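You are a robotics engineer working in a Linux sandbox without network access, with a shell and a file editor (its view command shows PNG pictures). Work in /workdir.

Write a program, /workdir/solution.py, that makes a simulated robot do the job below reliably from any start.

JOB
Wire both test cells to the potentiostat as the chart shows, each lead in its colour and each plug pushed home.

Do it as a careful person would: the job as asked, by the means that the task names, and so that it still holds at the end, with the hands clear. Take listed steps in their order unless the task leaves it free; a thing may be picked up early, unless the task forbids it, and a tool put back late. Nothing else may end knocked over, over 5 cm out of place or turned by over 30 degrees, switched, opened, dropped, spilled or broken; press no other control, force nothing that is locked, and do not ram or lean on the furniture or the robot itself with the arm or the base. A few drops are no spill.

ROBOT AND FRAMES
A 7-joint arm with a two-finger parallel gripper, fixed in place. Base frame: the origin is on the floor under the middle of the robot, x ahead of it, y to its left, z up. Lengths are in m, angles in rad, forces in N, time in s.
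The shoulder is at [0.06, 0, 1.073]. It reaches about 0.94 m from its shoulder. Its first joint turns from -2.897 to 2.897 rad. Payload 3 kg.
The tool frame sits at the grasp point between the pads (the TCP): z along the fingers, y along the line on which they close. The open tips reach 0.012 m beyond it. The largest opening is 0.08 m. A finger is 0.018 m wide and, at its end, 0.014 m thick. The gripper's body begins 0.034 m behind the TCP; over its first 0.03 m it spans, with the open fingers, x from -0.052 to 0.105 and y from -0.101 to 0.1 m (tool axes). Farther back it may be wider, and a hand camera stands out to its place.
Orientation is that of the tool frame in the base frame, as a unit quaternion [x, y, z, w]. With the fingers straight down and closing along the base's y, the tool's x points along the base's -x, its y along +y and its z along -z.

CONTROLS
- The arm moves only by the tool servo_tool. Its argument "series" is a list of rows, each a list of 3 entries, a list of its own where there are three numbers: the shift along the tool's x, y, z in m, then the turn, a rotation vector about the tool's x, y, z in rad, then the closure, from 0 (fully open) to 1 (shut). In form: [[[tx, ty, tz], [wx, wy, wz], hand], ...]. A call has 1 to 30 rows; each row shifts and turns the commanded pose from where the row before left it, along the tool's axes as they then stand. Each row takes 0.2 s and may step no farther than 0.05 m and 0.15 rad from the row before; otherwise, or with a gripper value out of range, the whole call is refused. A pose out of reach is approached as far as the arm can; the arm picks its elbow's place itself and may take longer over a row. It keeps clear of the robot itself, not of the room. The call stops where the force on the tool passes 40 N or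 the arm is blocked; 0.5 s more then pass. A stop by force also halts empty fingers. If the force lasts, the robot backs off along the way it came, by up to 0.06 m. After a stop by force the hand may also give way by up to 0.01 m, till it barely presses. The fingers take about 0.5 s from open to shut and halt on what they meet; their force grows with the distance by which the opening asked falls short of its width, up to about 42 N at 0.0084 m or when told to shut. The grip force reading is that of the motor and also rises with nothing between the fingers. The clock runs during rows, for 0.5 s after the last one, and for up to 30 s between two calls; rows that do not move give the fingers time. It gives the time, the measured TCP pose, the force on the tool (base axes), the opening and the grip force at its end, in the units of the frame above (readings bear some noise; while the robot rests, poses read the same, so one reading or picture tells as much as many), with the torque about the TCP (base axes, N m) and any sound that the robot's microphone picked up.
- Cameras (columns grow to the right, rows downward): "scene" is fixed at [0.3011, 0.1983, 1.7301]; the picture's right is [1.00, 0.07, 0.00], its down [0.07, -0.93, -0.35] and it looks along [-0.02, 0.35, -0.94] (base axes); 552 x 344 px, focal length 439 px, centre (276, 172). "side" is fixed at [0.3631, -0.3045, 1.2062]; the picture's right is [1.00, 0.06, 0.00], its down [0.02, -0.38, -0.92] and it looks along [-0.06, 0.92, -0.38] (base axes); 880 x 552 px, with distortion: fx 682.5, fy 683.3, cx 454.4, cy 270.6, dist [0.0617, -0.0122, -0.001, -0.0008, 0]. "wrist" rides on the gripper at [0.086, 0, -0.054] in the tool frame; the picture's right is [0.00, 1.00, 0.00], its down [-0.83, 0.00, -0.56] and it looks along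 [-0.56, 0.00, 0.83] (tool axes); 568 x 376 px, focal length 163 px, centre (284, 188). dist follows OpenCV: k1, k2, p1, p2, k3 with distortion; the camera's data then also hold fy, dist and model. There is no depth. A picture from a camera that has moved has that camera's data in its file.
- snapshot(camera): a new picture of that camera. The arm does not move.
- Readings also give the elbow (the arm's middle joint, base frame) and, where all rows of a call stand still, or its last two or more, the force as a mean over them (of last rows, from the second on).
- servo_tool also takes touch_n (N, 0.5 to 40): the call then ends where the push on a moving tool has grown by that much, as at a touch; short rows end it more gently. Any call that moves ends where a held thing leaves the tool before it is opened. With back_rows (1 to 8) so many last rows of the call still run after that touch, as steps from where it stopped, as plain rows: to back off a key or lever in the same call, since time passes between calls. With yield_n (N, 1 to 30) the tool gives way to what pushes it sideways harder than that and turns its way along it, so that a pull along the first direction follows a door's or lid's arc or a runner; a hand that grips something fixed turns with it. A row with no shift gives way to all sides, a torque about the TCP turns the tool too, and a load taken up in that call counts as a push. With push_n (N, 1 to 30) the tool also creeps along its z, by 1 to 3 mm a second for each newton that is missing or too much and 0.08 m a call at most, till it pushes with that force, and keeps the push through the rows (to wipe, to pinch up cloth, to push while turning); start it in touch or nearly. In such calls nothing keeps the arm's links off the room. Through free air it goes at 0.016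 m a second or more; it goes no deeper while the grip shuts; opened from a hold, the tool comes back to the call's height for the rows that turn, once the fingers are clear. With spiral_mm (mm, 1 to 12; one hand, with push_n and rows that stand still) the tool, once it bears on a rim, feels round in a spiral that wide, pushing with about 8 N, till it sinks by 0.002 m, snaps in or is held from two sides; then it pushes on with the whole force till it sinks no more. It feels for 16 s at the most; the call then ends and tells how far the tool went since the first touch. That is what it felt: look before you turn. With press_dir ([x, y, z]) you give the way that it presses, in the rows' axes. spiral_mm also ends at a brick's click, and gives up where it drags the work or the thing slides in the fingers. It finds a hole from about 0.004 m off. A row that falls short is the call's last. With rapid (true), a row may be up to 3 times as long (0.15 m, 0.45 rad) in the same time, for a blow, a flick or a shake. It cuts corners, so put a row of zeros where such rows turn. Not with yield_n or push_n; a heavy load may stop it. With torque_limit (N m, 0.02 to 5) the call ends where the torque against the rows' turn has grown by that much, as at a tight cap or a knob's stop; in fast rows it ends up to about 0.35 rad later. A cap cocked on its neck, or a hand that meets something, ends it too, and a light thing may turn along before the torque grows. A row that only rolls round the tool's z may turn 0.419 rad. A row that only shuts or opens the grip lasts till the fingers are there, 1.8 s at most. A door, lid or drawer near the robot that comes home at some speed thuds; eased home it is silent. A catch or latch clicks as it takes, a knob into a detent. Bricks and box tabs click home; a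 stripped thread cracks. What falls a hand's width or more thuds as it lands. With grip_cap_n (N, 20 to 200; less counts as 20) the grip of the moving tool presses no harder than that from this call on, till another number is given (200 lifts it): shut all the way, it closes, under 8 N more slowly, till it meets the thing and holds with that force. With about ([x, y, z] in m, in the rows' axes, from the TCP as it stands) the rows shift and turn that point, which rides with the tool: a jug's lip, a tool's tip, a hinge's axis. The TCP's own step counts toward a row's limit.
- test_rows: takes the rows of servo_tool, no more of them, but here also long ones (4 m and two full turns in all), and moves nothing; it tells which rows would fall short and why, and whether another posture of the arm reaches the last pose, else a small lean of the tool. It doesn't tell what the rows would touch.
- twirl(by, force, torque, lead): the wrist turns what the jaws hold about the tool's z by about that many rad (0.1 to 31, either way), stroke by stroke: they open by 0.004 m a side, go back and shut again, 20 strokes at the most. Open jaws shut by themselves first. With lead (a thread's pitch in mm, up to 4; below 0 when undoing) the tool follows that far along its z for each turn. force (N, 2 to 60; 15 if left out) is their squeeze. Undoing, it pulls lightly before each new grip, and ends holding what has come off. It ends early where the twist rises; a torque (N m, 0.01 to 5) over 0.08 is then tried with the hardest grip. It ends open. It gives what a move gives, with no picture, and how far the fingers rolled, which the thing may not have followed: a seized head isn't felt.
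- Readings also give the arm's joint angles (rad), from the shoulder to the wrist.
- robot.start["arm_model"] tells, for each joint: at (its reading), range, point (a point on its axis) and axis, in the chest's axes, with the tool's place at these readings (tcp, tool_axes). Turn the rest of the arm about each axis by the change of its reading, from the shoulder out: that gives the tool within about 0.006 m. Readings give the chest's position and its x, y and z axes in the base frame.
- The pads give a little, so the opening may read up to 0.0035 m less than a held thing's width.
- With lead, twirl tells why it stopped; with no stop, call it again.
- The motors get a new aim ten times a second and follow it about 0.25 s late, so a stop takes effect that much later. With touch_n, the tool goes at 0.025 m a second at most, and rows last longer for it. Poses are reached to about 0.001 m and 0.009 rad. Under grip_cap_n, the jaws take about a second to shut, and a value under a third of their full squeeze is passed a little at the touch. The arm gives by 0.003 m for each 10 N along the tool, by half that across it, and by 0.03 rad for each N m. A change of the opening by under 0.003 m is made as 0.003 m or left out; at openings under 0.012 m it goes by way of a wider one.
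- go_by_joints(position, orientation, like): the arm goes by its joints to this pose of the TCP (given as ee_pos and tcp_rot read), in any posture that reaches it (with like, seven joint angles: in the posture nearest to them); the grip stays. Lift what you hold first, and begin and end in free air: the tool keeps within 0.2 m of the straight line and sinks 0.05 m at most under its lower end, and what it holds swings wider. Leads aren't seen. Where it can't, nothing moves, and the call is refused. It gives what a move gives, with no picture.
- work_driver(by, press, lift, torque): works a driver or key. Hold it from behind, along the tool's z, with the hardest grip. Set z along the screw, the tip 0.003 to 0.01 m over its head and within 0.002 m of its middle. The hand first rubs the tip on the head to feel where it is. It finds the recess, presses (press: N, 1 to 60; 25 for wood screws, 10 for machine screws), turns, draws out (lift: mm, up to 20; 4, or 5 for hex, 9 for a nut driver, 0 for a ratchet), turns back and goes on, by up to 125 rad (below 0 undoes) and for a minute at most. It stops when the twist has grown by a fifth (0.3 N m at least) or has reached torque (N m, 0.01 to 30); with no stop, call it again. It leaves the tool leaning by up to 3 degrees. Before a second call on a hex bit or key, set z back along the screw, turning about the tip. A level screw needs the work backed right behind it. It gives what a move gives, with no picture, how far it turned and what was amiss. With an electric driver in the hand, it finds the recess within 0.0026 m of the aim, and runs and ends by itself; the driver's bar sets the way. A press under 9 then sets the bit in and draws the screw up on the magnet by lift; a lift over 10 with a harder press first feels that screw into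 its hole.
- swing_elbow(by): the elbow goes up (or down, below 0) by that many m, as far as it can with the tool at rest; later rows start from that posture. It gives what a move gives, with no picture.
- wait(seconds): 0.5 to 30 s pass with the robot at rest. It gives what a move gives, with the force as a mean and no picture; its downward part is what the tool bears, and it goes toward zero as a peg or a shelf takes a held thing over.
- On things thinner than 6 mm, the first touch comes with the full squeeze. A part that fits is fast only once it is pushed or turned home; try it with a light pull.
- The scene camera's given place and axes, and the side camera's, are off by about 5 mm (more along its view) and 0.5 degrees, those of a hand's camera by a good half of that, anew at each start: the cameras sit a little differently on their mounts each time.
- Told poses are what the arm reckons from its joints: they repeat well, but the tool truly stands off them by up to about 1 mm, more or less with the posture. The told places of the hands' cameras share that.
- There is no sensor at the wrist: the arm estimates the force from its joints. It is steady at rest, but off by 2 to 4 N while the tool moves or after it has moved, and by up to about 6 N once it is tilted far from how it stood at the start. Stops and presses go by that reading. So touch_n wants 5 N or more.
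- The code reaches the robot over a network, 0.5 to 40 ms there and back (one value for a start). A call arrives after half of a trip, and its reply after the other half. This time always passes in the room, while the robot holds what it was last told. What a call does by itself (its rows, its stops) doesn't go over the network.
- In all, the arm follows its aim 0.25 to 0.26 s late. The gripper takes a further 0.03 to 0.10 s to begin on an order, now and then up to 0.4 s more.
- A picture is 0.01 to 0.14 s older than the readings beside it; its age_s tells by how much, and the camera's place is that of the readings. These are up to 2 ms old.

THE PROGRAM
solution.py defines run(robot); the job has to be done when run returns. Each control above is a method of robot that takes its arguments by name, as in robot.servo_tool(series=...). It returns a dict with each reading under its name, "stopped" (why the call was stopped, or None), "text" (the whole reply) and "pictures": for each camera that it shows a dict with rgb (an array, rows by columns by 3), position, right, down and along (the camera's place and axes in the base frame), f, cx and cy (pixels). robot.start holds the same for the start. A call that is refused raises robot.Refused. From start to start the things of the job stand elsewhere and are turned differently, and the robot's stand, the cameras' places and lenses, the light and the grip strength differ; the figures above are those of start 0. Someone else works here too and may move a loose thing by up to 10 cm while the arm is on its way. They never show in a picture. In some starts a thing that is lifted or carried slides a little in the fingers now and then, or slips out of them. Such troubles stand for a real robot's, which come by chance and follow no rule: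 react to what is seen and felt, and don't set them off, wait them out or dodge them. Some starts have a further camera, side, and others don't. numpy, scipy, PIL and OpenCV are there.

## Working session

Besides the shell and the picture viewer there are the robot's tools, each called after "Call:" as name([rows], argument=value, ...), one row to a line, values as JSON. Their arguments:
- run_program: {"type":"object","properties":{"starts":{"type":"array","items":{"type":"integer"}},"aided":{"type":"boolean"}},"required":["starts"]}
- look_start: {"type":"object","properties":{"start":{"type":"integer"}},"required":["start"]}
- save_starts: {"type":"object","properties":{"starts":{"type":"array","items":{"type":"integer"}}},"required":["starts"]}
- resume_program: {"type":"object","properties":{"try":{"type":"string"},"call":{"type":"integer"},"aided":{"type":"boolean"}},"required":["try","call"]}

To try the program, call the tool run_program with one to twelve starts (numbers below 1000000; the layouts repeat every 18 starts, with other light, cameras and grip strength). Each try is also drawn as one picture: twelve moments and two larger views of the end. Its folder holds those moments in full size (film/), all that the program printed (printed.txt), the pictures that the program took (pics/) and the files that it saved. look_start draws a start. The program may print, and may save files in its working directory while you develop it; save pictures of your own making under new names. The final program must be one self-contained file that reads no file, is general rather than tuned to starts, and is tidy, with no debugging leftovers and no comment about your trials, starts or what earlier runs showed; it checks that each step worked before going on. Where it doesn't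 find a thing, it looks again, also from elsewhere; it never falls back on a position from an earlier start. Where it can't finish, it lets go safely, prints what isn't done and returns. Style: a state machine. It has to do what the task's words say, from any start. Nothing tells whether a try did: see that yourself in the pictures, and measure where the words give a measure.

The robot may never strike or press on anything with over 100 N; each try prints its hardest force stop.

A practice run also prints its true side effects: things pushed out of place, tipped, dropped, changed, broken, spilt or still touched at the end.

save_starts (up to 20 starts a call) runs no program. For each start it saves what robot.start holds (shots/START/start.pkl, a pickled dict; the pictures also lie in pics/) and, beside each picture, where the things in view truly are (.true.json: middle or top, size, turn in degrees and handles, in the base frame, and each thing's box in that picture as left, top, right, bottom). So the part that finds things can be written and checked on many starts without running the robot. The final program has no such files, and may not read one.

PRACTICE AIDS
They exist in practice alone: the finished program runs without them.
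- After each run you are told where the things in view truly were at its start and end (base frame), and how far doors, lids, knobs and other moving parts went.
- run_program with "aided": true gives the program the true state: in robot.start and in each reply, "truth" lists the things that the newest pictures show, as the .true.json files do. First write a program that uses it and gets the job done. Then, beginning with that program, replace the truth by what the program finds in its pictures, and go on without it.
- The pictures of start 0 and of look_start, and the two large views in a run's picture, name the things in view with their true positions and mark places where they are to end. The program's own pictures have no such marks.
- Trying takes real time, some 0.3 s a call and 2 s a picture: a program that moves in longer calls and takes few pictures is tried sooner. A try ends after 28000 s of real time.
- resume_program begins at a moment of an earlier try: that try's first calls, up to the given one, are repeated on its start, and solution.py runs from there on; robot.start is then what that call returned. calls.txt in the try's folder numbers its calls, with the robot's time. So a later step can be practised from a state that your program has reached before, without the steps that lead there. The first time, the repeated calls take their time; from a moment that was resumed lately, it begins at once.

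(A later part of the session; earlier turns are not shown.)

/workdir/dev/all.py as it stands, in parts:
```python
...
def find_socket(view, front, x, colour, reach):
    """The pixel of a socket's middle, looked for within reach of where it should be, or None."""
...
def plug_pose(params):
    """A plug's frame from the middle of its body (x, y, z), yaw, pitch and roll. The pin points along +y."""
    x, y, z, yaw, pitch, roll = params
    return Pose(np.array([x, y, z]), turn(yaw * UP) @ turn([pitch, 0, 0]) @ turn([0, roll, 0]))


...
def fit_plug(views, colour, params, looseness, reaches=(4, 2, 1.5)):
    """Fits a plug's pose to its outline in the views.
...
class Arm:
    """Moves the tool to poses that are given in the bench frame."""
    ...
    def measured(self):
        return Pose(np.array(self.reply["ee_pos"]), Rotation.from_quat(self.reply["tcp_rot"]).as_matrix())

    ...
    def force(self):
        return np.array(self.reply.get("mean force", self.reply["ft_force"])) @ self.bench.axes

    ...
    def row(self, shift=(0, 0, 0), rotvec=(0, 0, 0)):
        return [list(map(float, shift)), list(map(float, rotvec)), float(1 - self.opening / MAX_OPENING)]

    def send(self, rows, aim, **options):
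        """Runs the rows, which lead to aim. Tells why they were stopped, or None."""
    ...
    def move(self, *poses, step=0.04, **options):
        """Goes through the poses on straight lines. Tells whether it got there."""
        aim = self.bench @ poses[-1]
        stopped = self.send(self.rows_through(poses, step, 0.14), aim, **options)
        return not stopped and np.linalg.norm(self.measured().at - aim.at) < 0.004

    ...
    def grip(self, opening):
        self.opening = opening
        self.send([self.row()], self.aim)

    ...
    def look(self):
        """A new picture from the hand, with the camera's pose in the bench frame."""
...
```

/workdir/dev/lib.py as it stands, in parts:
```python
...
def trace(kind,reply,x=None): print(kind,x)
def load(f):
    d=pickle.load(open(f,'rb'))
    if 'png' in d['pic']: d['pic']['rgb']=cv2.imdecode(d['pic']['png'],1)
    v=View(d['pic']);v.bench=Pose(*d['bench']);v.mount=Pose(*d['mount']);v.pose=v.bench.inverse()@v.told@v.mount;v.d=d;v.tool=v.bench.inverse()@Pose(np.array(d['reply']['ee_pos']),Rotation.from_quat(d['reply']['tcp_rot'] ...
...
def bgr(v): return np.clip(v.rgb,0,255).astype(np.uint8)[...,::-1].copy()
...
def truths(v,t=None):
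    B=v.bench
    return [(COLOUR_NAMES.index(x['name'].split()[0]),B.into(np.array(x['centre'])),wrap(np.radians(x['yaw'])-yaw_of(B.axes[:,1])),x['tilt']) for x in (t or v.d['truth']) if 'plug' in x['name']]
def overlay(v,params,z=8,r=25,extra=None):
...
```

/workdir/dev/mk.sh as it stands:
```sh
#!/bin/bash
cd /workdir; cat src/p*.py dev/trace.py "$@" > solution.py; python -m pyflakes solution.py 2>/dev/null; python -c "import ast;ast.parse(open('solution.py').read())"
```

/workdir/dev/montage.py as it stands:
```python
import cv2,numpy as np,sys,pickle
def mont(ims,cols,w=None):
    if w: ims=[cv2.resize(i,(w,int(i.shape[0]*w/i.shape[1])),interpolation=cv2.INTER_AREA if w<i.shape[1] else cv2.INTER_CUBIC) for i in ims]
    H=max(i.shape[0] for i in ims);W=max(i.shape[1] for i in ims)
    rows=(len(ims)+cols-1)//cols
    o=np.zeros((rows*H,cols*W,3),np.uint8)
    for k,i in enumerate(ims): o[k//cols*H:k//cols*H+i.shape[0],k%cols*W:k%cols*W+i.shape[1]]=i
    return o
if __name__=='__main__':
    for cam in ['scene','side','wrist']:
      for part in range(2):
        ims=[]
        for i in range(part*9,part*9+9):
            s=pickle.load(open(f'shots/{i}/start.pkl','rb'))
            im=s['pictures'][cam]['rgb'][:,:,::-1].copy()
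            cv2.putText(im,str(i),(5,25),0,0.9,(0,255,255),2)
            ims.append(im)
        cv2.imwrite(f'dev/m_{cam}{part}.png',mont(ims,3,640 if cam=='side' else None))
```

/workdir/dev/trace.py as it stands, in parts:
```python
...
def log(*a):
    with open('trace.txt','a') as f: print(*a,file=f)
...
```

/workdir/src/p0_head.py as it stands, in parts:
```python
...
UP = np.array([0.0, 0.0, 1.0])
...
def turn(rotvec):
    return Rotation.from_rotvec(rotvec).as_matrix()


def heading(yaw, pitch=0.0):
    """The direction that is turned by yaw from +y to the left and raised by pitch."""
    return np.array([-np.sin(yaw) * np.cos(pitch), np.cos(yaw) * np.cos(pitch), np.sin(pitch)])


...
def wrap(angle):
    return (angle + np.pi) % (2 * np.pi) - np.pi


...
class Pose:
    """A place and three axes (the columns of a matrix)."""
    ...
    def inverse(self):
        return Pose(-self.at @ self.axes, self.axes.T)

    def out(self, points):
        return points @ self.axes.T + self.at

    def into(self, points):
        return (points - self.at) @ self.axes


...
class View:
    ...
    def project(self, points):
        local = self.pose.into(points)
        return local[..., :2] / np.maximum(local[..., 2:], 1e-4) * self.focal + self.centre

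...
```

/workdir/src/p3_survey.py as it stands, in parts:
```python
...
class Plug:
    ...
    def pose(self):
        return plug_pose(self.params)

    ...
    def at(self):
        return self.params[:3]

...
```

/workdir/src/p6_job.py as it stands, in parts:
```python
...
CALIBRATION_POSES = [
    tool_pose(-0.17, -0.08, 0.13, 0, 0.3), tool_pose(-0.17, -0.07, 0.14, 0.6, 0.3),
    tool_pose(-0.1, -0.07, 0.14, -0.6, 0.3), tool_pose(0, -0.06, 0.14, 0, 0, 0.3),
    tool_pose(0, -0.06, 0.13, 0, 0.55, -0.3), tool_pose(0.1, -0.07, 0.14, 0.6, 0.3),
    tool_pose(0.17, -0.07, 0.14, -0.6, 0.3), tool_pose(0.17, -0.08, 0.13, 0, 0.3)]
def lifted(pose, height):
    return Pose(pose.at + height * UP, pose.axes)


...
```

Call:
run_program(starts=[0,1,2,3], aided=true)

```text
start 0: the program ran to its end; ended at 427 s after 246 calls; force stops 1, the hardest at 40 N; side effects: none; picture: runs/005_start0/film.png
truly, at the start (base frame, m): green lead middle [0.17, 0.591, 0.739]; green plug middle [0.222, 0.69, 0.743], turned -44.0 degrees; green plug middle [0.266, 0.648, 0.743], turned -44.0 degrees; blue lead middle [0.232, 0.507, 0.739]; blue plug middle [0.308, 0.59, 0.743], turned -58.0 degrees; blue plug middle [0.34, 0.539, 0.743], turned -58.0 degrees; red lead middle [0.015, 0.69, 0.739]; red plug middle [0.091, 0.773, 0.743], turned -58.0 degrees; red plug middle [0.123, 0.722, 0.743], turned -58.0 degrees; green lead middle [0.495, 0.292, 0.739]; green plug middle [0.57, 0.375, 0.743], turned -58.0 degrees; green plug middle [0.602, 0.324, 0.743], turned -58.0 degrees; blue lead middle [0.38, 0.4, 0.739]; blue plug middle [0.395, 0.511, 0.743], turned -23.0 degrees; blue plug middle [0.45, 0.488, 0.743], turned -23.0 degrees; red lead middle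 [0.374, 0.261, 0.739]
truly, at the end (base frame, m): green lead middle [0.216, 0.651, 0.759]; green plug middle [0.236, 0.773, 0.78], turned -45.0 degrees; green plug middle [0.338, 0.67, 0.78], turned -45.0 degrees; blue lead middle [0.279, 0.568, 0.75]; blue plug middle [0.337, 0.647, 0.743], turned -56.0 degrees; blue plug middle [0.366, 0.641, 0.78], turned -45.0 degrees; red lead middle [0.015, 0.69, 0.739]; red plug middle [0.091, 0.773, 0.743], turned -58.0 degrees; red plug middle [0.123, 0.722, 0.743], turned -58.0 degrees; green lead middle [0.467, 0.394, 0.76]; green plug middle [0.582, 0.426, 0.78], turned -45.0 degrees; green plug middle [0.408, 0.5, 0.745], turned 29.0 degrees; blue lead middle [0.388, 0.386, 0.739]; blue plug middle [0.428, 0.478, 0.743], turned -44.0 degrees; blue plug middle [0.464, 0.474, 0.743], turned -29.0 degrees; red lead middle [0.374, 0.261, 0.739]
The plug had to be put down.
The plug had to be put down.
The plug had to be put down.
The plug had to be put down.
The job is not done.

start 1: the program ran to its end; ended at 267 s after 157 calls; force stops 0; side effects: none; picture: runs/005_start1/film.png
truly, at the start (base frame, m): green lead middle [0.323, 0.482, 0.739]; green plug middle [0.371, 0.584, 0.743], turned -41.0 degrees; green plug middle [0.416, 0.545, 0.743], turned -41.0 degrees; blue lead middle [0.381, 0.368, 0.739]; blue plug middle [0.452, 0.455, 0.743], turned -55.0 degrees; blue plug middle [0.487, 0.406, 0.743], turned -55.0 degrees; red lead middle [0.194, 0.575, 0.739]; red plug middle [0.245, 0.675, 0.743], turned -42.0 degrees; red plug middle [0.29, 0.635, 0.743], turned -42.0 degrees; green lead middle [0.693, 0.094, 0.739]; green plug middle [0.735, 0.197, 0.743], turned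 -38.0 degrees; green plug middle [0.783, 0.161, 0.743], turned -38.0 degrees; blue lead middle [0.445, 0.276, 0.739]; blue plug middle [0.507, 0.369, 0.743], turned -50.0 degrees; blue plug middle [0.546, 0.323, 0.743], turned -50.0 degrees; red lead middle [0.566, 0.235, 0.739]
truly, at the end (base frame, m): green lead middle [0.369, 0.462, 0.749]; green plug middle [0.329, 0.583, 0.743], turned -3.0 degrees; green plug middle [0.479, 0.529, 0.78], turned -45.0 degrees; blue lead middle [0.381, 0.368, 0.739]; blue plug middle [0.452, 0.455, 0.743], turned -55.0 degrees; blue plug middle [0.487, 0.406, 0.743], turned -55.0 degrees; red lead middle [0.194, 0.575, 0.739]; red plug middle [0.245, 0.675, 0.743], turned -42.0 degrees; red plug middle [0.29, 0.635, 0.743], turned -42.0 degrees; green lead middle [0.693, 0.094, 0.739]; green plug middle [0.735, 0.197, 0.743], turned -38.0 degrees; green plug middle [0.783, 0.161, 0.743], turned -38.0 degrees; blue lead middle [0.445, 0.276, 0.739]; blue plug middle [0.507, 0.369, 0.743], turned -50.0 degrees; blue plug middle [0.546, 0.323, 0.743], turned -50.0 degrees; red lead middle [0.566, 0.235, 0.739]
The plug had to be put down.
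The plug had to be put down.
The plug had to be put down.
The plug had to be put down.
The job is not done.

start 2: the program ran to its end; ended at 460 s after 274 calls; force stops 0; side effects: none; picture: runs/005_start2/film.png
truly, at the start (base frame, m): green lead middle [0.107, 0.601, 0.739]; green plug middle [0.191, 0.673, 0.743], turned -66.0 degrees; green plug middle [0.218, 0.62, 0.743], turned -66.0 degrees; blue lead middle [0.272, 0.508, 0.739]; blue plug middle [0.293, 0.617, 0.743], turned -25.0 degrees; blue plug middle [0.342, 0.595, 0.743], turned -26.0 degrees; red lead middle [0.098, 0.671, 0.74]; red plug middle [0.135, 0.777, 0.743], turned -35.0 degrees; red plug middle [0.184, 0.742, 0.743], turned -36.0 degrees; green lead middle [0.364, 0.266, 0.739]; green plug middle [0.447, 0.342, 0.743], turned -63.0 degrees; green plug middle [0.474, 0.289, 0.743], turned -63.0 degrees; blue lead middle [0.318, 0.452, 0.74]; blue plug middle [0.416, 0.505, 0.743], turned -75.0 degrees; blue plug middle [0.426, 0.465, 0.743], turned -70.0 degrees; red lead middle [0.475, 0.319, 0.745]
truly, at the end (base frame, m): green lead middle [0.168, 0.572, 0.741]; green plug middle [0.271, 0.625, 0.745], turned -64.0 degrees; green plug middle [0.261, 0.6, 0.743], turned -54.0 degrees; blue lead middle [0.272, 0.508, 0.739]; blue plug middle [0.293, 0.617, 0.743], turned -25.0 degrees; blue plug middle [0.342, 0.595, 0.743], turned -26.0 degrees; red lead middle [0.277, 0.627, 0.769]; red plug middle [0.262, 0.742, 0.78], turned -44.0 degrees; red plug middle [0.393, 0.612, 0.78], turned -45.0 degrees; green lead middle [0.362, 0.271, 0.739]; green plug middle [0.447, 0.342, 0.743], turned -64.0 degrees; green plug middle [0.454, 0.321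, 0.743], turned -47.0 degrees; blue lead middle [0.495, 0.384, 0.77]; blue plug middle [0.479, 0.529, 0.78], turned -44.0 degrees; blue plug middle [0.638, 0.369, 0.78], turned -45.0 degrees; red lead middle [0.454, 0.367, 0.757]
The plug had to be put down.
The plug had to be put down.
The plug had to be put down.
The plug had to be put down.
The job is not done.

start 3: the program ran to its end; ended at 404 s after 261 calls; force stops 0; side effects: none; picture: runs/005_start3/film.png
truly, at the start (base frame, m): green lead middle [0.38, 0.362, 0.739]; green plug middle [0.475, 0.421, 0.743], turned -74.0 degrees; green plug middle [0.492, 0.364, 0.743], turned -74.0 degrees; blue lead middle [0.426, 0.281, 0.739]; blue plug middle [0.536, 0.304, 0.743], turned -94.0 degrees; blue plug middle [0.532, 0.244, 0.743], turned -94.0 degrees; red lead middle [0.4, 0.566, 0.739]; red plug middle [0.512, 0.554, 0.743], turned -112.0 degrees; red plug middle [0.49, 0.498, 0.743], turned -112.0 degrees; green lead middle [0.423, -0.114, 0.739]; green plug middle [0.531, -0.084, 0.743], turned -90.0 degrees; green plug middle [0.531, -0.144, 0.743], turned -90.0 degrees; blue lead middle [0.404, 0.082, 0.739]; blue plug middle [0.473, 0.172, 0.743], turned -53.0 degrees; blue plug middle [0.507, 0.122, 0.743], turned -56.0 degrees; red lead middle [0.434, 0.057, 0.74]
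truly, at the end (base frame, m): green lead middle [0.38, 0.362, 0.739]; green plug middle [0.475, 0.421, 0.743], turned -74.0 degrees; green plug middle [0.492, 0.364, 0.743], turned -74.0 degrees; blue lead middle [0.523, 0.405, 0.767]; blue plug middle [0.612, 0.52, 0.78], turned -90.0 degrees; blue plug middle [0.613, 0.295, 0.78], turned -90.0 degrees; red lead middle [0.498, 0.448, 0.756]; red plug middle [0.611, 0.44, 0.78], turned -90.0 degrees; red plug middle [0.595, 0.405, 0.743], turned -103.0 degrees; green lead middle [0.423, -0.114, 0.739]; green plug middle [0.531, -0.084, 0.743], turned -90.0 degrees; green plug middle [0.531, -0.144, 0.743], turned -90.0 degrees; blue lead middle [0.499, 0.102, 0.755]; blue plug middle [0.613, 0.135, 0.78], turned -90.0 degrees; blue plug middle [0.541, 0.166, 0.745], turned -18.0 degrees; red lead middle [0.51, 0.025, 0.761]
The plug had to be put down.
The plug had to be put down.
No plug can be taken as things lie.
No plug can be taken as things lie.
The job is not done.
```

```bash
cd /workdir; grep -E "^(held|touch|pushed|SETBACK|move|survey)|snap|stop|force" runs/005_start0/trace.txt | cut -c1-230 | head -60
```

```text
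survey [28] real 68
move (array([-0.2164, -0.083 ,  0.0089,  0.0104, -0.0742,  0.0009]), 'green socket 2', 0.8600000000000001, Hold(lean=0.25, along=-0.011, raised=0.0015, opening=0.03, twist=0), 0.0)
held (array([-0.0001,  0.0045, -0.001 ,  0.0069,  0.1183, -0.0033]), np.float64(0.5370370370370371))
  [41] t57.9 p[0.2167, 0.7557, 0.786] F[-0.1, -1.5, -1.0]  gap0.0148  {'touch_n': 8} stopped in row 9: the force on the tool changed by as much as was asked; the commanded pos
touch [ 0.0001 -0.0113 -0.0009]
  [42] t60.8 p[0.2243, 0.7625, 0.7871] F[-0.5, -2.5, 0.1] [-4.86, -10.1, 1.6] gap0.0148  {'push_n': 25, 'spiral_mm': 4} stopped in row 5: it sank and bears again, or is held from two sides; the commanded pose i
pushed (False, array([ 0.0008, -0.0012,  0.    ]))
SETBACK The plug had to be put down.
survey [56] real 154
move (array([ 0.0328, -0.087 ,  0.0074,  0.3827, -0.0229,  0.0009]), 'blue socket 8', np.float64(1.7580078015201819), Hold(lean=0.25, along=-0.007, raised=0.0015, opening=0.03, twist=0), 0.0)
held (array([-0.    ,  0.002 , -0.001 , -0.003 ,  0.0092,  0.0004]), np.float64(0.8288288288288288))
  [69] t103.8 p[0.4706, 0.5195, 0.7859] F[-2.1, 0.6, 0.8]  gap0.0148  {'touch_n': 8} stopped in row 12: the force on the tool changed by as much as was asked; the commanded po
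touch [-0.0001 -0.0028 -0.0007]
pushed (False, array([-0.    , -0.0011, -0.0004]))
  [72] t126.6 p[0.4218, 0.4697, 0.7558] F[-1.4, -1.2, 3.8]  gap0.0148  {'touch_n': 7} stopped in row 4: the force on the tool changed by as much as was asked; the commanded pos
  [73] t127.3 p[0.4219, 0.4698, 0.7556] F[-0.3, 0.1, 1.5] [-3.46, -3.32, 8.3] gap0.0213   stopped in row 1: the force on the tool passed its limit at 40 N (the readings are from af
SETBACK The plug had to be put down.
survey [84] real 259
move (array([-0.0268, -0.1072,  0.0096,  6.0501, -0.0571, -0.0009]), 'blue socket 5', np.float64(1.2786308512990967), Hold(lean=0.25, along=-0.011, raised=0.0015, opening=0.03, twist=0), 0.0)
held (array([-0.0001,  0.0038, -0.0019,  0.0012,  0.1009,  0.0018]), np.float64(0.8818181818181818))
  [97] t163.4 p[0.3517, 0.6267, 0.7876] F[1.0, 0.1, -0.8]  gap0.0148  {'touch_n': 8} stopped in row 11: the force on the tool changed by as much as was asked; the commanded po
touch [ 0.0001 -0.0064 -0.0011]
  [98] t173.3 p[0.3581, 0.634, 0.7873] F[-1.5, -1.6, -1.4] [-6.03, -7.62, 0.64] gap0.0148 snap {'push_n': 25, 'spiral_mm': 4} stopped in row 5: it sank and bears again, or is held from two sides; the commanded pose i
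pushed (True, array([-0.0003,  0.0033, -0.0014]))
survey [111] real 334
move (array([ 0.3105, -0.0718,  0.0073,  6.0486, -0.0672, -0.0011]), 'green socket 10', np.float64(2.861636254345888), Hold(lean=0.25, along=-0.011, raised=0.0015, opening=0.03, twist=0), 0.0)
held (array([-0.0001,  0.003 , -0.0012, -0.0012,  0.0707,  0.0003]), np.float64(0.8240740740740741))
  [124] t211.5 p[0.5685, 0.4128, 0.7864] F[-0.2, 2.4, 0.4]  gap0.0148  {'touch_n': 8} stopped in row 11: the force on the tool changed by as much as was asked; the commanded po
touch [-0.0015 -0.0053 -0.0007]
  [125] t223.8 p[0.5722, 0.4166, 0.7866] F[0.0, 0.9, -0.3] [-6.86, -5.08, -0.14] gap0.0148  {'push_n': 25, 'spiral_mm': 4} stopped in row 5: it sank and bears again, or is held from two sides; the commanded pose i
pushed (False, array([-0.0015, -0.0002, -0.0008]))
SETBACK The plug had to be put down.
survey [139] real 432
move (array([ 0.2456, -0.0422,  0.007 ,  6.0372, -0.0433, -0.0011]), 'green socket 10', np.float64(2.1399999999999997), Hold(lean=0.35, along=-0.007, raised=0.0015, opening=0.03, twist=0), 0.0)
held (array([-0.0004,  0.002 , -0.0004,  0.0012,  0.043 ,  0.003 ]), np.float64(0.7904761904761904))
  [152] t268.2 p[0.571, 0.4149, 0.7864] F[1.7, 2.7, -1.0]  gap0.0148  {'touch_n': 8} stopped in row 11: the force on the tool changed by as much as was asked; the commanded po
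touch [-0.0015 -0.0068  0.    ]
  [153] t273.3 p[0.5774, 0.4223, 0.7868] F[-2.0, -0.1, -1.5] [-6.8, -6.28, 0.38] gap0.0148 snap {'push_n': 25, 'spiral_mm': 4} stopped in row 5: it sank and bears again, or is held from two sides; the commanded pose i
pushed (True, array([-0.002 ,  0.0029,  0.0003]))
survey [166] real 494
move (array([-0.2662, -0.0916,  0.0079,  0.041 , -0.0462,  0.0004]), 'green socket 2', np.float64(3.8641312545251205), Hold(lean=0.25, along=-0.007, raised=0.0015, opening=0.023, twist=0), 0.0)
held (array([-0.0001,  0.0028, -0.0004,  0.0088,  0.0539, -0.0053]), np.float64(0.7043478260869566))
  [179] t307.9 p[0.2178, 0.7579, 0.784] F[-0.3, -0.1, -0.2]  gap0.0148  {'touch_n': 8} stopped in row 7: the force on the tool changed by as much as was asked; the commanded pos
touch [-0.0008 -0.014  -0.0011]
  [180] t312.7 p[0.2303, 0.7676, 0.7857] F[-0.7, -2.6, -0.4] [-5.29, -7.92, 1.19] gap0.0148 snap {'push_n': 25, 'spiral_mm': 4} stopped in row 5: it sank and bears again, or is held from two sides; the commanded pose i
pushed (True, array([0.0013, 0.0016, 0.0005]))
survey [193] real 562
move (array([-0.1557, -0.0759,  0.0081,  5.7441, -0.0311,  0.0004]), 'green socket 4', np.float64(4.7239637992158805), Hold(lean=0.25, along=-0.003, raised=0.0015, opening=0.03, twist=0), 0.0)
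held (array([-0.0001,  0.0019, -0.0002, -0.0107,  0.0808,  0.0035]), np.float64(0.865546218487395))
  [206] t353.5 p[0.3322, 0.6643, 0.7849] F[-0.7, -1.5, 0.5]  gap0.0148  {'touch_n': 8} stopped in row 12: the force on the tool changed by as much as was asked; the commanded po
touch [-0.0004 -0.0032 -0.0012]
  [207] t364.5 p[0.3363, 0.6685, 0.7854] F[-2.2, -2.1, -0.7] [-5.99, -6.71, 0.26] gap0.0148 snap {'push_n': 25, 'spiral_mm': 4} stopped in row 5: it sank and bears again, or is held from two sides; the commanded pose i
pushed (True, array([-0.0004,  0.0025, -0.0007]))
survey [220] real 642
move (array([ 0.1582, -0.0603,  0.0113,  0.7964, -0.2474, -0.0003]), 'green socket 7', np.float64(7.5750715215995434), Hold(lean=0.35, along=-0.011, raised=0.0045, opening=0.04, twist=-0.4), 0.0)
held (array([ 0.0001,  0.0115, -0.0028, -0.0013,  0.319 , -0.0013]), np.float64(0.6111111111111112))
  [233] t402.6 p[0.4303, 0.5354, 0.7977] F[1.7, -0.2, -0.1]  gap0.0144  {'touch_n': 8} stopped in row 8: the force on the tool changed by as much as was asked; the commanded pos
touch [ 0.0003 -0.012  -0.0004]
pushed (False, array([ 0.    , -0.0086, -0.0016]))
SETBACK The plug had to be put down.
```

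```bash
cd /workdir; for s in 1 2 3; do grep -E "^(held|touch|pushed|SETBACK|move)" runs/005_start$s/trace.txt | sed 's/np.float64//g; s/array//g' | cut -c1-150; done | grep -v ^move | head -70; python - <<'E'
import pickle
d=pickle.load(open('/workdir/runs/005_start0/log.pkl','rb'));print(type(d),len(d));print(d[41] if isinstance(d,list) else d.keys())
E
```

```text
held (([ 0.0007,  0.0045, -0.0019,  0.002 , -0.0447, -0.0044]), (0.6666666666666666))
touch [-0.001  -0.0112 -0.0016]
pushed (False, ([ 0.0003, -0.0039, -0.006 ]))
SETBACK The plug had to be put down.
held (([ 0.0009,  0.001 , -0.0004, -0.0113,  0.0573,  0.0025]), (0.4915254237288136))
touch [ 0.0006 -0.0044 -0.0016]
pushed (True, ([ 0.0009,  0.0021, -0.0004]))
held (([ 0.0007,  0.0055, -0.0031, -0.0045, -0.1978,  0.007 ]), (0.8131868131868132))
touch [-0.0002 -0.0089 -0.0014]
pushed (False, ([ 0.0008, -0.0052, -0.0087]))
SETBACK The plug had to be put down.
held (([ 0.0011,  0.0041, -0.0029, -0.0128, -0.1871,  0.0009]), (0.6185567010309279))
touch [ 0.0003 -0.0094 -0.0005]
pushed (False, ([-0.    , -0.0093,  0.0006]))
SETBACK The plug had to be put down.
SETBACK The plug had to be put down.
held (([ 0.0015,  0.0054, -0.0004, -0.0114,  0.1213, -0.0006]), (0.7350427350427351))
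touch [ 0.0002 -0.0048 -0.001 ]
pushed (True, ([ 0.0003,  0.0054, -0.003 ]))
held (([ 0.0017,  0.0063, -0.0002, -0.0087,  0.0083,  0.0025]), (0.7798165137614679))
touch [ 0.0003 -0.0102  0.0007]
pushed (True, ([0.0002, 0.0045, 0.0006]))
held (([ 0.0018,  0.001 ,  0.0017, -0.0197,  0.1031, -0.0099]), (0.6981132075471698))
touch [ 0.0006 -0.0122 -0.0008]
pushed (True, ([0.0004, 0.0024, 0.0001]))
held (([0.0009, 0.0001, 0.0027, 0.0234, 0.0404, 0.0326]), (0.7454545454545455))
touch [-0.0007 -0.0023 -0.001 ]
pushed (False, ([-0.0015, -0.0014, -0.0003]))
SETBACK The plug had to be put down.
held (([ 0.0015,  0.0038,  0.0008, -0.013 ,  0.0212, -0.0008]), (0.7543859649122807))
touch [-0.0004 -0.0023 -0.001 ]
pushed (False, ([ 0.0008, -0.0013, -0.0005]))
SETBACK The plug had to be put down.
held (([ 0.001 ,  0.003 ,  0.0004,  0.0151,  0.0337, -0.0104]), (0.8288288288288288))
touch [-0.0006 -0.002  -0.0011]
pushed (False, ([-0.0014, -0.0007, -0.0004]))
SETBACK The plug had to be put down.
held (([ 0.0012,  0.001 ,  0.0001, -0.0009,  0.0991,  0.    ]), (0.7899159663865546))
touch [-0.0005 -0.0106 -0.0015]
pushed (True, ([-0.0006,  0.003 , -0.0011]))
held (([ 0.0012, -0.0002,  0.0001,  0.0037,  0.0531,  0.0042]), (0.889763779527559))
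touch [-0.0004 -0.0033 -0.0011]
pushed (True, ([-0.0002,  0.0019, -0.0003]))
held (([ 0.0012,  0.0018, -0.    , -0.0021,  0.0863,  0.0011]), (0.8869565217391304))
touch [-0.0004 -0.0028 -0.0009]
pushed (False, ([-0.0006, -0.0015,  0.0001]))
SETBACK The plug had to be put down.
held (([ 0.0003, -0.    ,  0.0003,  0.0103,  0.0587, -0.0007]), (0.8245614035087719))
touch [-0.0011 -0.0131 -0.0011]
pushed (True, ([-0.0001,  0.0016, -0.0006]))
held (([ 0.0007, -0.0002, -0.0016,  0.0016, -0.1231, -0.0009]), (0.735632183908046))
touch [-0.0004 -0.0132 -0.0006]
pushed (False, ([-0.0009, -0.0113, -0.0013]))
SETBACK The plug had to be put down.
held (([ 0.0004,  0.0015, -0.0021,  0.0012,  0.0434,  0.0057]), (0.7345132743362832))
touch [-0.0002 -0.0088 -0.0008]
pushed (True, ([-0.0005,  0.0037, -0.0012]))
held (([0.0001, 0.0025, 0.0007, 0.0069, 0.1249, 0.0007]), (0.853448275862069))
touch [-0.0003 -0.0067 -0.0006]
pushed (True, ([-0.0007,  0.0036, -0.0015]))
held (([ 0.0003,  0.0033, -0.0003,  0.0079,  0.1098,  0.0013]), (0.8521739130434782))
touch [-0.0003 -0.0051 -0.001 ]
pushed (True, ([-0.0001,  0.0049, -0.0025]))
held (([ 0.0004,  0.002 , -0.    ,  0.0113,  0.0573,  0.0093]), (0.8166666666666667))
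touch [-0.0009 -0.0135 -0.0011]
pushed (True, ([ 0.    ,  0.0015, -0.0005]))
held (([ 0.0003,  0.0034, -0.0002,  0.0118,  0.0999, -0.0006]), (0.9107142857142857))
touch [-0.0004 -0.0022 -0.001 ]
pushed (True, ([-0.0007,  0.0047, -0.0032]))
SETBACK The plug had to be put down.Traceback (most recent call last):
  File "<stdin>", line 2, in <module>
FileNotFoundError: [Errno 2] No such file or directory: '/workdir/runs/005_start0/log.pkl'
```

```bash
cd /workdir/dev; cat > t8.py <<'E'
from lib import *
import re
for run in ['005_start0','005_start2']:
  T=open(f'/workdir/runs/{run}/trace.txt').read()
  for m in re.finditer(r'STATE inspect\n.*?\[(\d+)\] look\n.*?\[(\d+)\] look\n.*?move \(array\(\[(.*?)\]\).*?\[(\d+)\] look',T,re.S):
    V=[load(f'/workdir/runs/{run}/looks/{int(m[k]):04d}.pkl') for k in (1,2,4)]
    p=np.array(eval(m[3]));tr=truths(V[2])
    if not tr: continue
    t=min(tr,key=lambda t:np.linalg.norm(t[1]-p[:3]))
    if np.linalg.norm(t[1]-p[:3])>.01: continue
    tp=np.r_[t[1]-.003*heading(t[2]),t[2],0,0]
    P=plug_pose(tp)
    f=lambda q:np.r_[P.into(q[:3])*1e3,wrap(q[3]-tp[3]),q[4]].round(2)
    q,sh=fit_plug(V,t[0],tp,np.array((0.003, 0.003, 0.002, 0.1, 0.1, 0.005)))
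    print(run,tp[:4],t[3],f(p),f(q),round(sh,2))
    if run=='005_start0' and m[1]=='30': cv2.imwrite('a.png',np.vstack([np.hstack([overlay(v,x,z=6,r=35) for v in V]) for x in (tp,q)]))
E
python t8.py
```

```text
005_start0 [-0.2162 -0.0854  0.0105  0.0189] 90 [-0.14  2.37 -1.58 -0.01 -0.07] [ 0.12  2.36 -1.59  0.   -0.07] 0.69
005_start0 [ 0.0338 -0.089   0.0105  0.3854] 90 [-0.13  2.24 -3.08 -0.   -0.02] [-0.07  2.38 -2.79  0.   -0.02] 0.85
005_start0 [-0.0267 -0.1084  0.0105 -0.2254] 90 [-0.36  1.1  -0.88 -0.01 -0.06] [-0.42  1.15 -0.92 -0.01 -0.08] 0.78
005_start0 [ 0.3105 -0.0746  0.0105 -0.2254] 90 [-0.67  2.75 -3.18 -0.01 -0.07] [-0.37  2.77 -3.03  0.01 -0.05] 0.71
005_start0 [ 0.2447 -0.0457  0.0105 -0.2429] 90 [ 0.04  3.64 -3.48 -0.   -0.04] [-0.13  3.74 -3.14 -0.01 -0.04] 0.85
005_start0 [-0.2656 -0.0939  0.0105  0.0364] 90 [-0.47  2.34 -2.58  0.   -0.05] [-0.43  2.43 -2.09  0.   -0.02] 0.68
005_start0 [-0.1556 -0.0778  0.0105 -0.5396] 90 [-1.05  1.56 -2.38  0.   -0.03] [-0.7   1.44 -1.52  0.01 -0.07] 0.76
005_start0 [ 0.1582 -0.0622  0.0125  1.0137] 79 [ 1.62  0.99 -1.18 -0.22 -0.25] [ 1.18  1.17 -0.46 -0.21 -0.25] 0.66
005_start2 [-0.3399 -0.0833  0.0081  0.1756] 90 [ 1.41 -0.44 -0.77  0.   -0.07] [ 1.54 -0.38 -0.81  0.   -0.07] 0.78
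005_start2 [-0.2794 -0.0673  0.0081  0.5596] 91 [ 1.08  0.36 -1.57 -0.01 -0.02] [ 1.05  0.3  -1.46 -0.    0.  ] 0.74
005_start2 [ 0.0491 -0.0762  0.0081 -0.5225] 90 [ 1.76  1.09 -1.57 -0.   -0.03] [ 1.76  1.04 -0.82 -0.01 -0.04] 0.71
005_start2 [ 0.1144 -0.0341  0.0081  0.0709] 90 [ 0.85  1.2  -2.07 -0.01 -0.02] [ 1.31  2.32 -2.79 -0.01 -0.01] 0.69
005_start2 [ 0.3015 -0.0893  0.0081 -0.889 ] 89 [ 1.03  0.5  -0.27  0.01 -0.05] [ 0.75  0.61 -0.12  0.   -0.02] 0.65
005_start2 [ 0.3022 -0.0915  0.0081 -0.8541] 89 [ 0.37  1.22 -1.27  0.02 -0.05] [ 0.6   1.17 -0.75  0.02 -0.05] 0.79
005_start2 [ 0.3036 -0.0957  0.0081 -0.889 ] 89 [-0.23  1.75 -1.37 -0.   -0.04] [ 0.33  1.7  -0.52 -0.01 -0.02] 0.61
```

```bash
cd /workdir; ls runs/005_start0; sed -n 66,78p runs/005_start0/calls.txt | cut -c1-200; grep -E "\[(69|70|71|72|73)\]" runs/005_start0/trace.txt; grep -hE "^(calib|sockets)" -A3 runs/005_start*/trace.txt | grep -v -E "^(STATE|  \[|--)" | cut -c1-200; cd dev; python - <<'E'
from lib import *
for s in range(4):
    f=sorted(glob.glob(f'/workdir/runs/005_start{s}/looks/*.pkl'))[-1];d=pickle.load(open(f,'rb'));print(d['bench'][0],d['mount'][0],d['pic'].keys())
print(d['reply']['text'])
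E
```

```text
calls.txt
film
film.png
looks
maps
pics
printed.txt
solution.py
trace.txt
66 92.6 s servo_tool
67 93.5 s servo_tool
68 99.7 s servo_tool
69 99.7 s snapshot
70 100.7 s servo_tool
71 103.8 s servo_tool
72 120.8 s servo_tool
73 121.7 s servo_tool
74 126.6 s servo_tool
75 127.3 s servo_tool
76 128.4 s servo_tool
77 130.4 s servo_tool
78 130.4 s snapshot
  [69] t103.8 p[0.4706, 0.5195, 0.7859] F[-2.1, 0.6, 0.8]  gap0.0148  {'touch_n': 8} stopped in row 12: the force on the tool changed by as much as was asked; the commanded po
  [70] t120.8 p[0.4715, 0.5211, 0.7862] F[-7.0, -5.4, -0.9] [-5.23, -4.92, -1.06] gap0.0148  {'push_n': 25, 'spiral_mm': 4} 
  [71] t121.7 p[0.4465, 0.4953, 0.7874] F[-0.1, -0.5, 0.9]  gap0.0148   
  [72] t126.6 p[0.4218, 0.4697, 0.7558] F[-1.4, -1.2, 3.8]  gap0.0148  {'touch_n': 7} stopped in row 4: the force on the tool changed by as much as was asked; the commanded pos
  [73] t127.3 p[0.4219, 0.4698, 0.7556] F[-0.3, 0.1, 1.5] [-3.46, -3.32, 8.3] gap0.0213   stopped in row 1: the force on the tool passed its limit at 40 N (the readings are from af
calib (72, np.float64(0.46947774544853405), array([ 0.0002, -0.0009, -0.0045, -0.0037, -0.0057,  0.0044, -0.2633,  0.0022,  0.0468, -0.0007,  0.0032, -0.0011,  0.0481, -0.009 ,  0.2693, -0.0025,  0.04
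sockets [[-0.2666 -0.0141  0.0443]
 [-0.04   -0.015   0.0456]
 [ 0.266  -0.0141  0.0451]]
calib (75, np.float64(0.2358504516994864), array([ 0.005 ,  0.0008,  0.0041, -0.001 , -0.0018, -0.0024, -0.2694,  0.0032,  0.0413,  0.0027, -0.0039,  0.0042,  0.041 ,  0.0031,  0.2616,  0.0053,  0.040
sockets [[-0.2654 -0.015   0.0453]
 [-0.04   -0.015   0.045 ]
 [ 0.2656 -0.015   0.0447]]
calib (75, np.float64(0.261900188351735), array([ 0.0008,  0.0007,  0.0038, -0.0017,  0.    ,  0.0004, -0.2661,  0.0037,  0.0418, -0.0051, -0.0004,  0.0033,  0.042 ,  0.0001,  0.2648,  0.0031,  0.042 
sockets [[-0.2656 -0.0149  0.0449]
 [-0.04   -0.015   0.045 ]
 [ 0.2652 -0.0149  0.0451]]
calib (73, np.float64(0.20980178344092124), array([ 0.0024,  0.001 , -0.0008, -0.0042, -0.0046,  0.0002, -0.2651,  0.0008,  0.0478, -0.0006, -0.0003,  0.0015,  0.0474,  0.0011,  0.2651,  0.0021,  0.04
sockets [[-0.2648 -0.015   0.0453]
 [-0.04   -0.015   0.0449]
 [ 0.2654 -0.015   0.0448]]
[0.433  0.595  0.7325] [ 0.0002 -0.0009 -0.0045] dict_keys(['position', 'right', 'down', 'along', 'f', 'cx', 'cy', 'age_s', 'png'])
[0.5751 0.4532 0.735 ] [0.005  0.0008 0.0041] dict_keys(['position', 'right', 'down', 'along', 'f', 'cx', 'cy', 'age_s', 'png'])
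[0.4323 0.5928 0.7349] [0.0008 0.0007 0.0038] dict_keys(['position', 'right', 'down', 'along', 'f', 'cx', 'cy', 'age_s', 'png'])
[0.6254 0.2148 0.7346] [ 0.0024  0.001  -0.0008] dict_keys(['position', 'right', 'down', 'along', 'f', 'cx', 'cy', 'age_s', 'png'])
time_s: 404.1
ee_pos: [0.4145, 0.4939, 0.8846]
tcp_rot: [-0.002, 1.0, 0.001, 0.003]
ft_force: [0.4, 0.2, -0.8]
wrist_torque: [0.09, 0.07, -0.16]
finger_gap: 0.0799
grasp_force: 0.0
joint angles: [0.731, 0.435, 0.225, 2.0, -0.148, 0.717, 1.044]
elbow: [0.2011, 0.151, 1.326]
joints allow a turn about the tool's z of: [1.745, -5.236]
chest position: [0.0002, -0.0001, 1.073]
chest axes: [[1.0, 0.0002, 0.0], [-0.0002, 1.0, 0.0], [0.0, 0.0, 1.0]]
```

```bash
cd /workdir/dev; cat > t9.py <<'E'
from lib import *
for run in sys.argv[1:]:
    fs=sorted(glob.glob(f'/workdir/runs/{run}/looks/*.pkl'))
    last=load(fs[-1]);V=[load(f) for f in fs[:16]];V=[v for v in V if not v.mount.at.any()]
    print(run,len(V))
    xs=[-.305,-.265,-.225,-.12,-.08,-.04,.04,.08,.12,.225,.265,.305];cs=[3,3,3,1,2,0,1,2,0,3,3,3]
    for v in V[-9:]:
        v.pose=last.bench.inverse()@v.told@last.mount
        e=[]
        for x,c in zip(xs,cs):
            F=Pose(np.array([0,0,.045]),np.eye(3));px=find_socket(v,F,x,c,.006)
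            if px is not None: e.append(px-v.project(F.out(np.array([x,0,0]))))
        e=np.array(e);print(v.d['pic']['age_s'],v.focal,len(e),e.mean(0).round(2),e.std(0).round(2))
E
python t9.py 005_start0 005_start2
```

```text
005_start0 9
0.112 [162.9 162.9] 12 [ 0.52 -0.03] [0.35 0.24]
0.104 [162.9 162.9] 9 [-0.26  0.36] [0.54 0.05]
0.121 [162.9 162.9] 6 [0.73 0.52] [0.1  0.06]
0.101 [162.9 162.9] 7 [ 0.54 -0.03] [0.82 0.51]
0.123 [162.9 162.9] 7 [-0.42  0.17] [0.12 0.05]
0.102 [162.9 162.9] 10 [-0.01  0.64] [0.17 0.52]
0.101 [162.9 162.9] 7 [-1.26 -0.34] [0.72 0.59]
0.115 [162.9 162.9] 6 [-0.01  0.28] [0.12 0.41]
0.11 [162.9 162.9] 9 [0.32 0.79] [0.17 0.13]
005_start2 9
0.101 [162.9 162.9] 12 [0.14 0.02] [0.08 0.06]
0.095 [162.9 162.9] 9 [0.03 0.04] [0.15 0.05]
0.105 [162.9 162.9] 6 [ 0.07 -0.06] [0.07 0.07]
0.086 [162.9 162.9] 8 [0.33 0.05] [0.59 0.43]
0.112 [162.9 162.9] 7 [ 0.51 -0.14] [0.17 0.07]
0.082 [162.9 162.9] 10 [ 0.18 -0.12] [0.33 0.06]
0.092 [162.9 162.9] 8 [-0.47  0.12] [0.12 0.14]
0.086 [162.9 162.9] 6 [-0.71  0.24] [0.27 0.07]
0.102 [162.9 162.9] 9 [0.07 0.03] [0.04 0.06]
```

```bash
cd /workdir; cat > dev/e4.py <<'E'
def run(robot):
    a=Arm(robot);a.opening=0.0
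    a.bench=Pose(np.array([0.433,0.595,0.735]),turn(np.radians(-44.9)*UP))
    p0=a.pose;n=heading(0)
    for k in range(1,12):
        ok=a.move(Pose(p0.at+.0007*k*n,p0.axes))
        a.send([a.row()]*2,a.aim)
        print(k,((a.pose.at-p0.at)*1e3).round(2),a.force.round(1),a.reply.get('heard'))
        if not ok or a.force[1]<-33: break
    for k in range(3):
        q=a.pose;a.aim=a.measured();a.move(Pose(q.at-.001*n,q.axes));a.send([a.row()]*2,a.aim)
        print('back',((a.pose.at-p0.at)*1e3).round(2),a.force.round(1),a.reply.get('heard'))
    a.grip(.026);a.move(lifted(a.pose,.08));a.opening=.08
    for p in CALIBRATION_POSES[4:]:
        a.move(p);v=a.look();robot.wait(seconds=1);w=a.look()
        s=cv2.phaseCorrelate(v.rgb[60:220,150:420].mean(2),w.rgb[60:220,150:420].mean(2))[0]
        print(np.round(s,2),((w.told.at-v.told.at)*1e3).round(2))
E
dev/mk.sh dev/e4.py
```

```text
(no output)
```

Call:
resume_program(try="005_start0", call=71)

```text
start 0: the program ran to its end; ended at 143 s after 46 calls; force stops 0; side effects: none; picture: runs/006_start0/film.png
truly, at the start (base frame, m): green lead middle [0.17, 0.591, 0.739]; green plug middle [0.222, 0.69, 0.743], turned -44.0 degrees; green plug middle [0.266, 0.648, 0.743], turned -44.0 degrees; blue lead middle [0.232, 0.507, 0.739]; blue plug middle [0.308, 0.59, 0.743], turned -58.0 degrees; blue plug middle [0.34, 0.539, 0.743], turned -58.0 degrees; red lead middle [0.015, 0.69, 0.739]; red plug middle [0.091, 0.773, 0.743], turned -58.0 degrees; red plug middle [0.123, 0.722, 0.743], turned -58.0 degrees; green lead middle [0.495, 0.292, 0.739]; green plug middle [0.57, 0.375, 0.743], turned -58.0 degrees; green plug middle [0.602, 0.324, 0.743], turned -58.0 degrees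; blue lead middle [0.38, 0.4, 0.739]; blue plug middle [0.395, 0.511, 0.743], turned -23.0 degrees; blue plug middle [0.45, 0.488, 0.743], turned -23.0 degrees; red lead middle [0.374, 0.261, 0.739]
truly, at the end (base frame, m): green lead middle [0.146, 0.614, 0.739]; green plug middle [0.181, 0.719, 0.743], turned -43.0 degrees; green plug middle [0.268, 0.651, 0.743], turned -65.0 degrees; blue lead middle [0.232, 0.507, 0.739]; blue plug middle [0.308, 0.59, 0.743], turned -58.0 degrees; blue plug middle [0.34, 0.539, 0.743], turned -58.0 degrees; red lead middle [0.015, 0.69, 0.739]; red plug middle [0.091, 0.773, 0.743], turned -58.0 degrees; red plug middle [0.123, 0.722, 0.743], turned -58.0 degrees; green lead middle [0.495, 0.292, 0.739]; green plug middle [0.57, 0.375, 0.743], turned -58.0 degrees; green plug middle [0.602, 0.324, 0.743], turned -58.0 degrees; blue lead middle [0.413, 0.419, 0.751]; blue plug middle [0.48, 0.529, 0.78], turned -45.0 degrees; blue plug middle [0.456, 0.482, 0.743], turned -9.0 degrees; red lead middle [0.374, 0.261, 0.739]
1 [0.07 0.07 0.1 ] [-2.9 -4.4 -0.1] None
2 [0.07 0.07 0.1 ] [-2.9 -4.4 -0.1] None
3 [0.07 0.49 0.1 ] [-2.6 -8.1  2.2] None
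4 [0.07 0.49 0.1 ] [-2.6 -8.1  2.1] None
5 [0.07 0.64 0.1 ] [-2.6 -9.3  2.5] None
6 [0.14 1.41 0.1 ] [ -2.5 -12.    3.2] None
7 [0.14 1.41 0.1 ] [ -2.5 -11.9   3.2] None
8 [0.14 1.84 0.1 ] [ -2.5 -14.    3.8] None
9 [0.15 4.95 0.  ] [-3.7 -7.1  1.3] None
10 [-0.06  5.44 -0.1 ] [-3.1 -8.3  1.7] None
11 [-0.06  5.44 -0.1 ] [-3.1 -8.3  1.7] None
back [-0.06  5.44 -0.1 ] [-3.2 -6.   1.1] None
back [ 0.01  5.37 -0.1 ] [-3.6 -1.6 -0.1] None
back [ 0.01  5.37 -0.1 ] [-3.6 -1.6 -0.1] None
[-0.06 -0.27] [ 1.   0.2 -0.1]
[-0.27  0.25] [-0.7 -0.2 -0.8]
[-0.18 -0.03] [ 0.  -0.4  0.1]
[0.75 0.05] [ 0.1  0.2 -0.2]
```

```bash
cd /workdir/dev; cat > t10.py <<'E'
from lib import *
import re
ims=[]
for run in sys.argv[1:]:
  T=open(f'/workdir/runs/{run}/trace.txt').read()
  for m in re.finditer(r'STATE sight\n.*?\[(\d+)\] look\nheld \(array\(\[(.*?)\]\)',T,re.S):
    v=load(f'/workdir/runs/{run}/looks/{int(m[1]):04d}.pkl')
    im=cv2.resize(bgr(v)[195:285,249:319],None,fx=2.5,fy=2.5,interpolation=cv2.INTER_CUBIC)
    p=np.array(eval(m[2]));cv2.putText(im,f'{run[-2:]} {m[1]} {p[1]*1e3:.0f} {p[4]:.2f}',(2,14),0,.5,(0,255,255),1);ims.append(im)
while len(ims)%8: ims.append(ims[0]*0)
cv2.imwrite('a.png',np.vstack([np.hstack(ims[i:i+8]) for i in range(0,len(ims),8)]))
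E
python t10.py 005_start1 005_start2 005_start3; grep -E "^move" ../runs/005_start1/trace.txt | sed 's/np.float64//g; s/array//g' | cut -c1-200; grep -B12 "SETBACK" ../runs/005_start1/trace.txt | tail -14 | cut -c1-200
```

```text
move (([-0.236 , -0.053 ,  0.0082,  0.0577, -0.0694,  0.0015]), 'green socket 2', (2.445801837015397), Hold(lean=0.25, along=-0.011, raised=0.0015, opening=0.03, twist=0), 0.0)
move (([-0.179 , -0.0545,  0.0077, -0.0796, -0.0737,  0.0002]), 'green socket 4', (3.7005645508642058), Hold(lean=0.35, along=-0.007, raised=0.0015, opening=0.03, twist=0), 0.0)
move (([-0.272 , -0.0827,  0.0067,  0.7353, -0.015 ,  0.0004]), 'green socket 2', (3.3951677525389803), Hold(lean=0.35, along=-0.011, raised=0.0015, opening=0.03, twist=0), 0.0)
move (([-0.27  , -0.0915,  0.0069,  0.7663, -0.0353,  0.0003]), 'green socket 2', (2.9926042943421), Hold(lean=0.25, along=-0.011, raised=0.0015, opening=0.03, twist=0), 0.0)
move (([-0.2691, -0.0883,  0.0076,  0.7565, -0.0494,  0.0003]), 'green socket 2', (3.0518433537438643), Hold(lean=0.35, along=-0.007, raised=0.0015, opening=0.03, twist=0), 0.0)
--
  [145] look
refresh (array([-0.0018,  0.0022, -0.0015,  0.0073,  0.0299,  0.0001]), np.float64(0.91))
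refresh (array([ 0.0018, -0.0021,  0.0016,  0.0002, -0.0265, -0.0002]), np.float64(0.74))
  [146] t250.8 p[0.3262, 0.5754, 0.7821] F[-0.4, -0.1, -0.5]  gap0.0295   
  [147] t253.5 p[0.3262, 0.576, 0.752] F[0.1, 0.8, 0.3]  gap0.0295  {'touch_n': 7} 
  [148] t254.4 p[0.3263, 0.576, 0.7519] F[0.1, 0.8, 0.2] [0.13, 0.87, 0.2] gap0.0146   
STATE carry
  [149] t260.6 p[0.348, 0.5978, 0.8187] F[-1.0, -2.2, -0.4]  gap0.0146  {'touch_n': 12} 
STATE put_down
  [150] t264.9 p[0.3242, 0.5718, 0.7535] F[-0.8, -0.8, -0.5]  gap0.0146  {'touch_n': 7} 
  [151] t265.8 p[0.3242, 0.5718, 0.7535] F[-0.8, -0.9, -0.3] [-0.81, -0.86, -0.35] gap0.0298   
  [152] t266.9 p[0.3284, 0.572, 0.8447] F[0.1, 0.1, -2.7]  gap0.0298   
SETBACK The plug had to be put down.
```

View /workdir/dev/a.png

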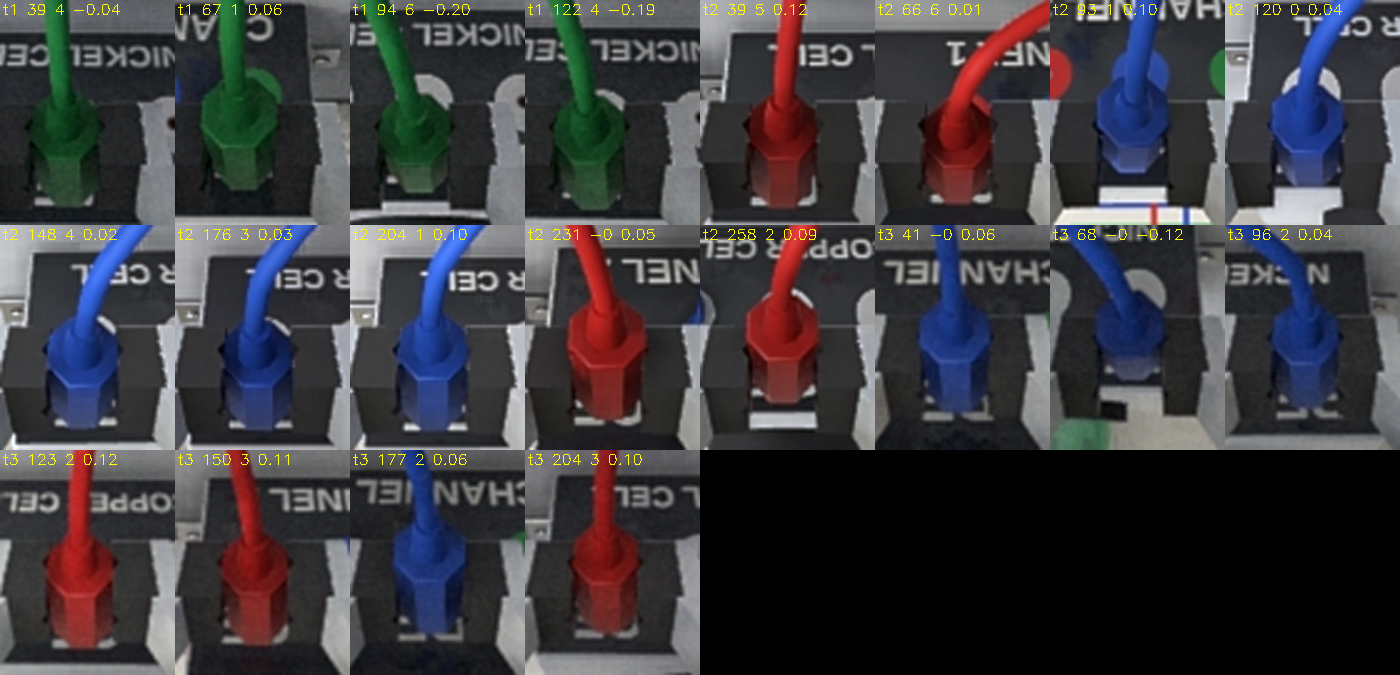

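```bash
cd /workdir/dev; cat > t8.py <<'E'
from lib import *
import re
rows=[]
for run in ['005_start1','005_start3']:
  T=open(f'/workdir/runs/{run}/trace.txt').read()
  for k,m in enumerate(re.finditer(r'STATE inspect\n.*?\[(\d+)\] look\n.*?\[(\d+)\] look\n.*?move \(array\(\[(.*?)\]\).*?\[(\d+)\] look',T,re.S)):
    V=[load(f'/workdir/runs/{run}/looks/{int(m[k]):04d}.pkl') for k in (1,2,4)]
    p=np.array(eval(m[3]));tr=truths(V[2])
    t=min(tr,key=lambda t:np.linalg.norm(t[1]-p[:3]))
    if np.linalg.norm(t[1]-p[:3])>.01: continue
    tp=np.r_[t[1]-.003*heading(t[2]),t[2],0,0]
    P=plug_pose(tp)
    f=lambda q:np.r_[P.into(q[:3])*1e3,wrap(q[3]-tp[3]),q[4]].round(2)
    q,sh=fit_plug(V,t[0],tp,np.array((0.003, 0.003, 0.002, 0.1, 0.1, 0.005)))
    print(run,tp[:4],t[3],f(p),f(q),round(sh,2))
    if k in(0,2): rows.append(np.hstack([overlay(v,x,z=4,r=28) for x in (tp,q) for v in V]))
cv2.imwrite('a.png',np.vstack(rows))
E
python t8.py
```

```text
005_start1 [-0.2365 -0.055   0.008   0.0708] 90 [ 0.66  1.98  0.15 -0.01 -0.07] [ 0.73  2.07  0.01 -0.01 -0.07] 0.78
005_start1 [-0.1797 -0.0571  0.008  -0.0689] 90 [ 0.48  2.63 -0.35 -0.01 -0.07] [ 0.33  2.81 -0.14 -0.01 -0.08] 0.66
005_start1 [-0.2728 -0.0854  0.008   0.7514] 90 [ 2.43  1.39 -1.35 -0.02 -0.02] [ 2.45  1.54 -1.27 -0.    0.06] 0.73
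005_start1 [-0.2699 -0.0938  0.008   0.7863] 90 [ 1.56  1.67 -1.15 -0.02 -0.04] [ 1.65  1.88 -1.16 -0.01  0.01] 0.78
005_start1 [-0.2693 -0.0903  0.008   0.7689] 90 [ 1.49  1.32 -0.45 -0.01 -0.05] [ 1.63  1.51 -0.32 -0.01 -0.04] 0.71
005_start3 [-0.0296 -0.0964  0.0084 -0.0717] 90 [ 0.22  1.08 -0.84 -0.01 -0.04] [ 0.04  1.09 -0.74 -0.01 -0.05] 0.78
005_start3 [-0.1146 -0.0342  0.0084 -0.1066] 90 [ 0.26  1.22 -1.04 -0.01 -0.04] [ 0.1   1.43 -0.63 -0.01 -0.03] 0.83
005_start3 [-0.3083 -0.09    0.0084  0.7486] 88 [ 0.5   1.22 -0.24  0.01 -0.07] [ 0.34  1.17  0.15  0.   -0.09] 0.86
005_start3 [ 0.0448 -0.1544  0.0084  0.8882] 90 [ 0.78 -0.49 -0.64 -0.02 -0.06] [ 0.21 -0.76 -0.08 -0.01 -0.07] 0.69
005_start3 [-0.3494 -0.1146  0.0084 -0.316 ] 90 [-0.52  1.11 -2.34 -0.   -0.01] [ 0.09  0.8  -1.27  0.01 -0.04] 0.74
005_start3 [-0.2306 -0.0429  0.0084  0.2425] 90 [-0.28  1.1  -0.44  0.01 -0.04] [-0.28  1.26 -0.31 -0.02 -0.04] 0.63
```

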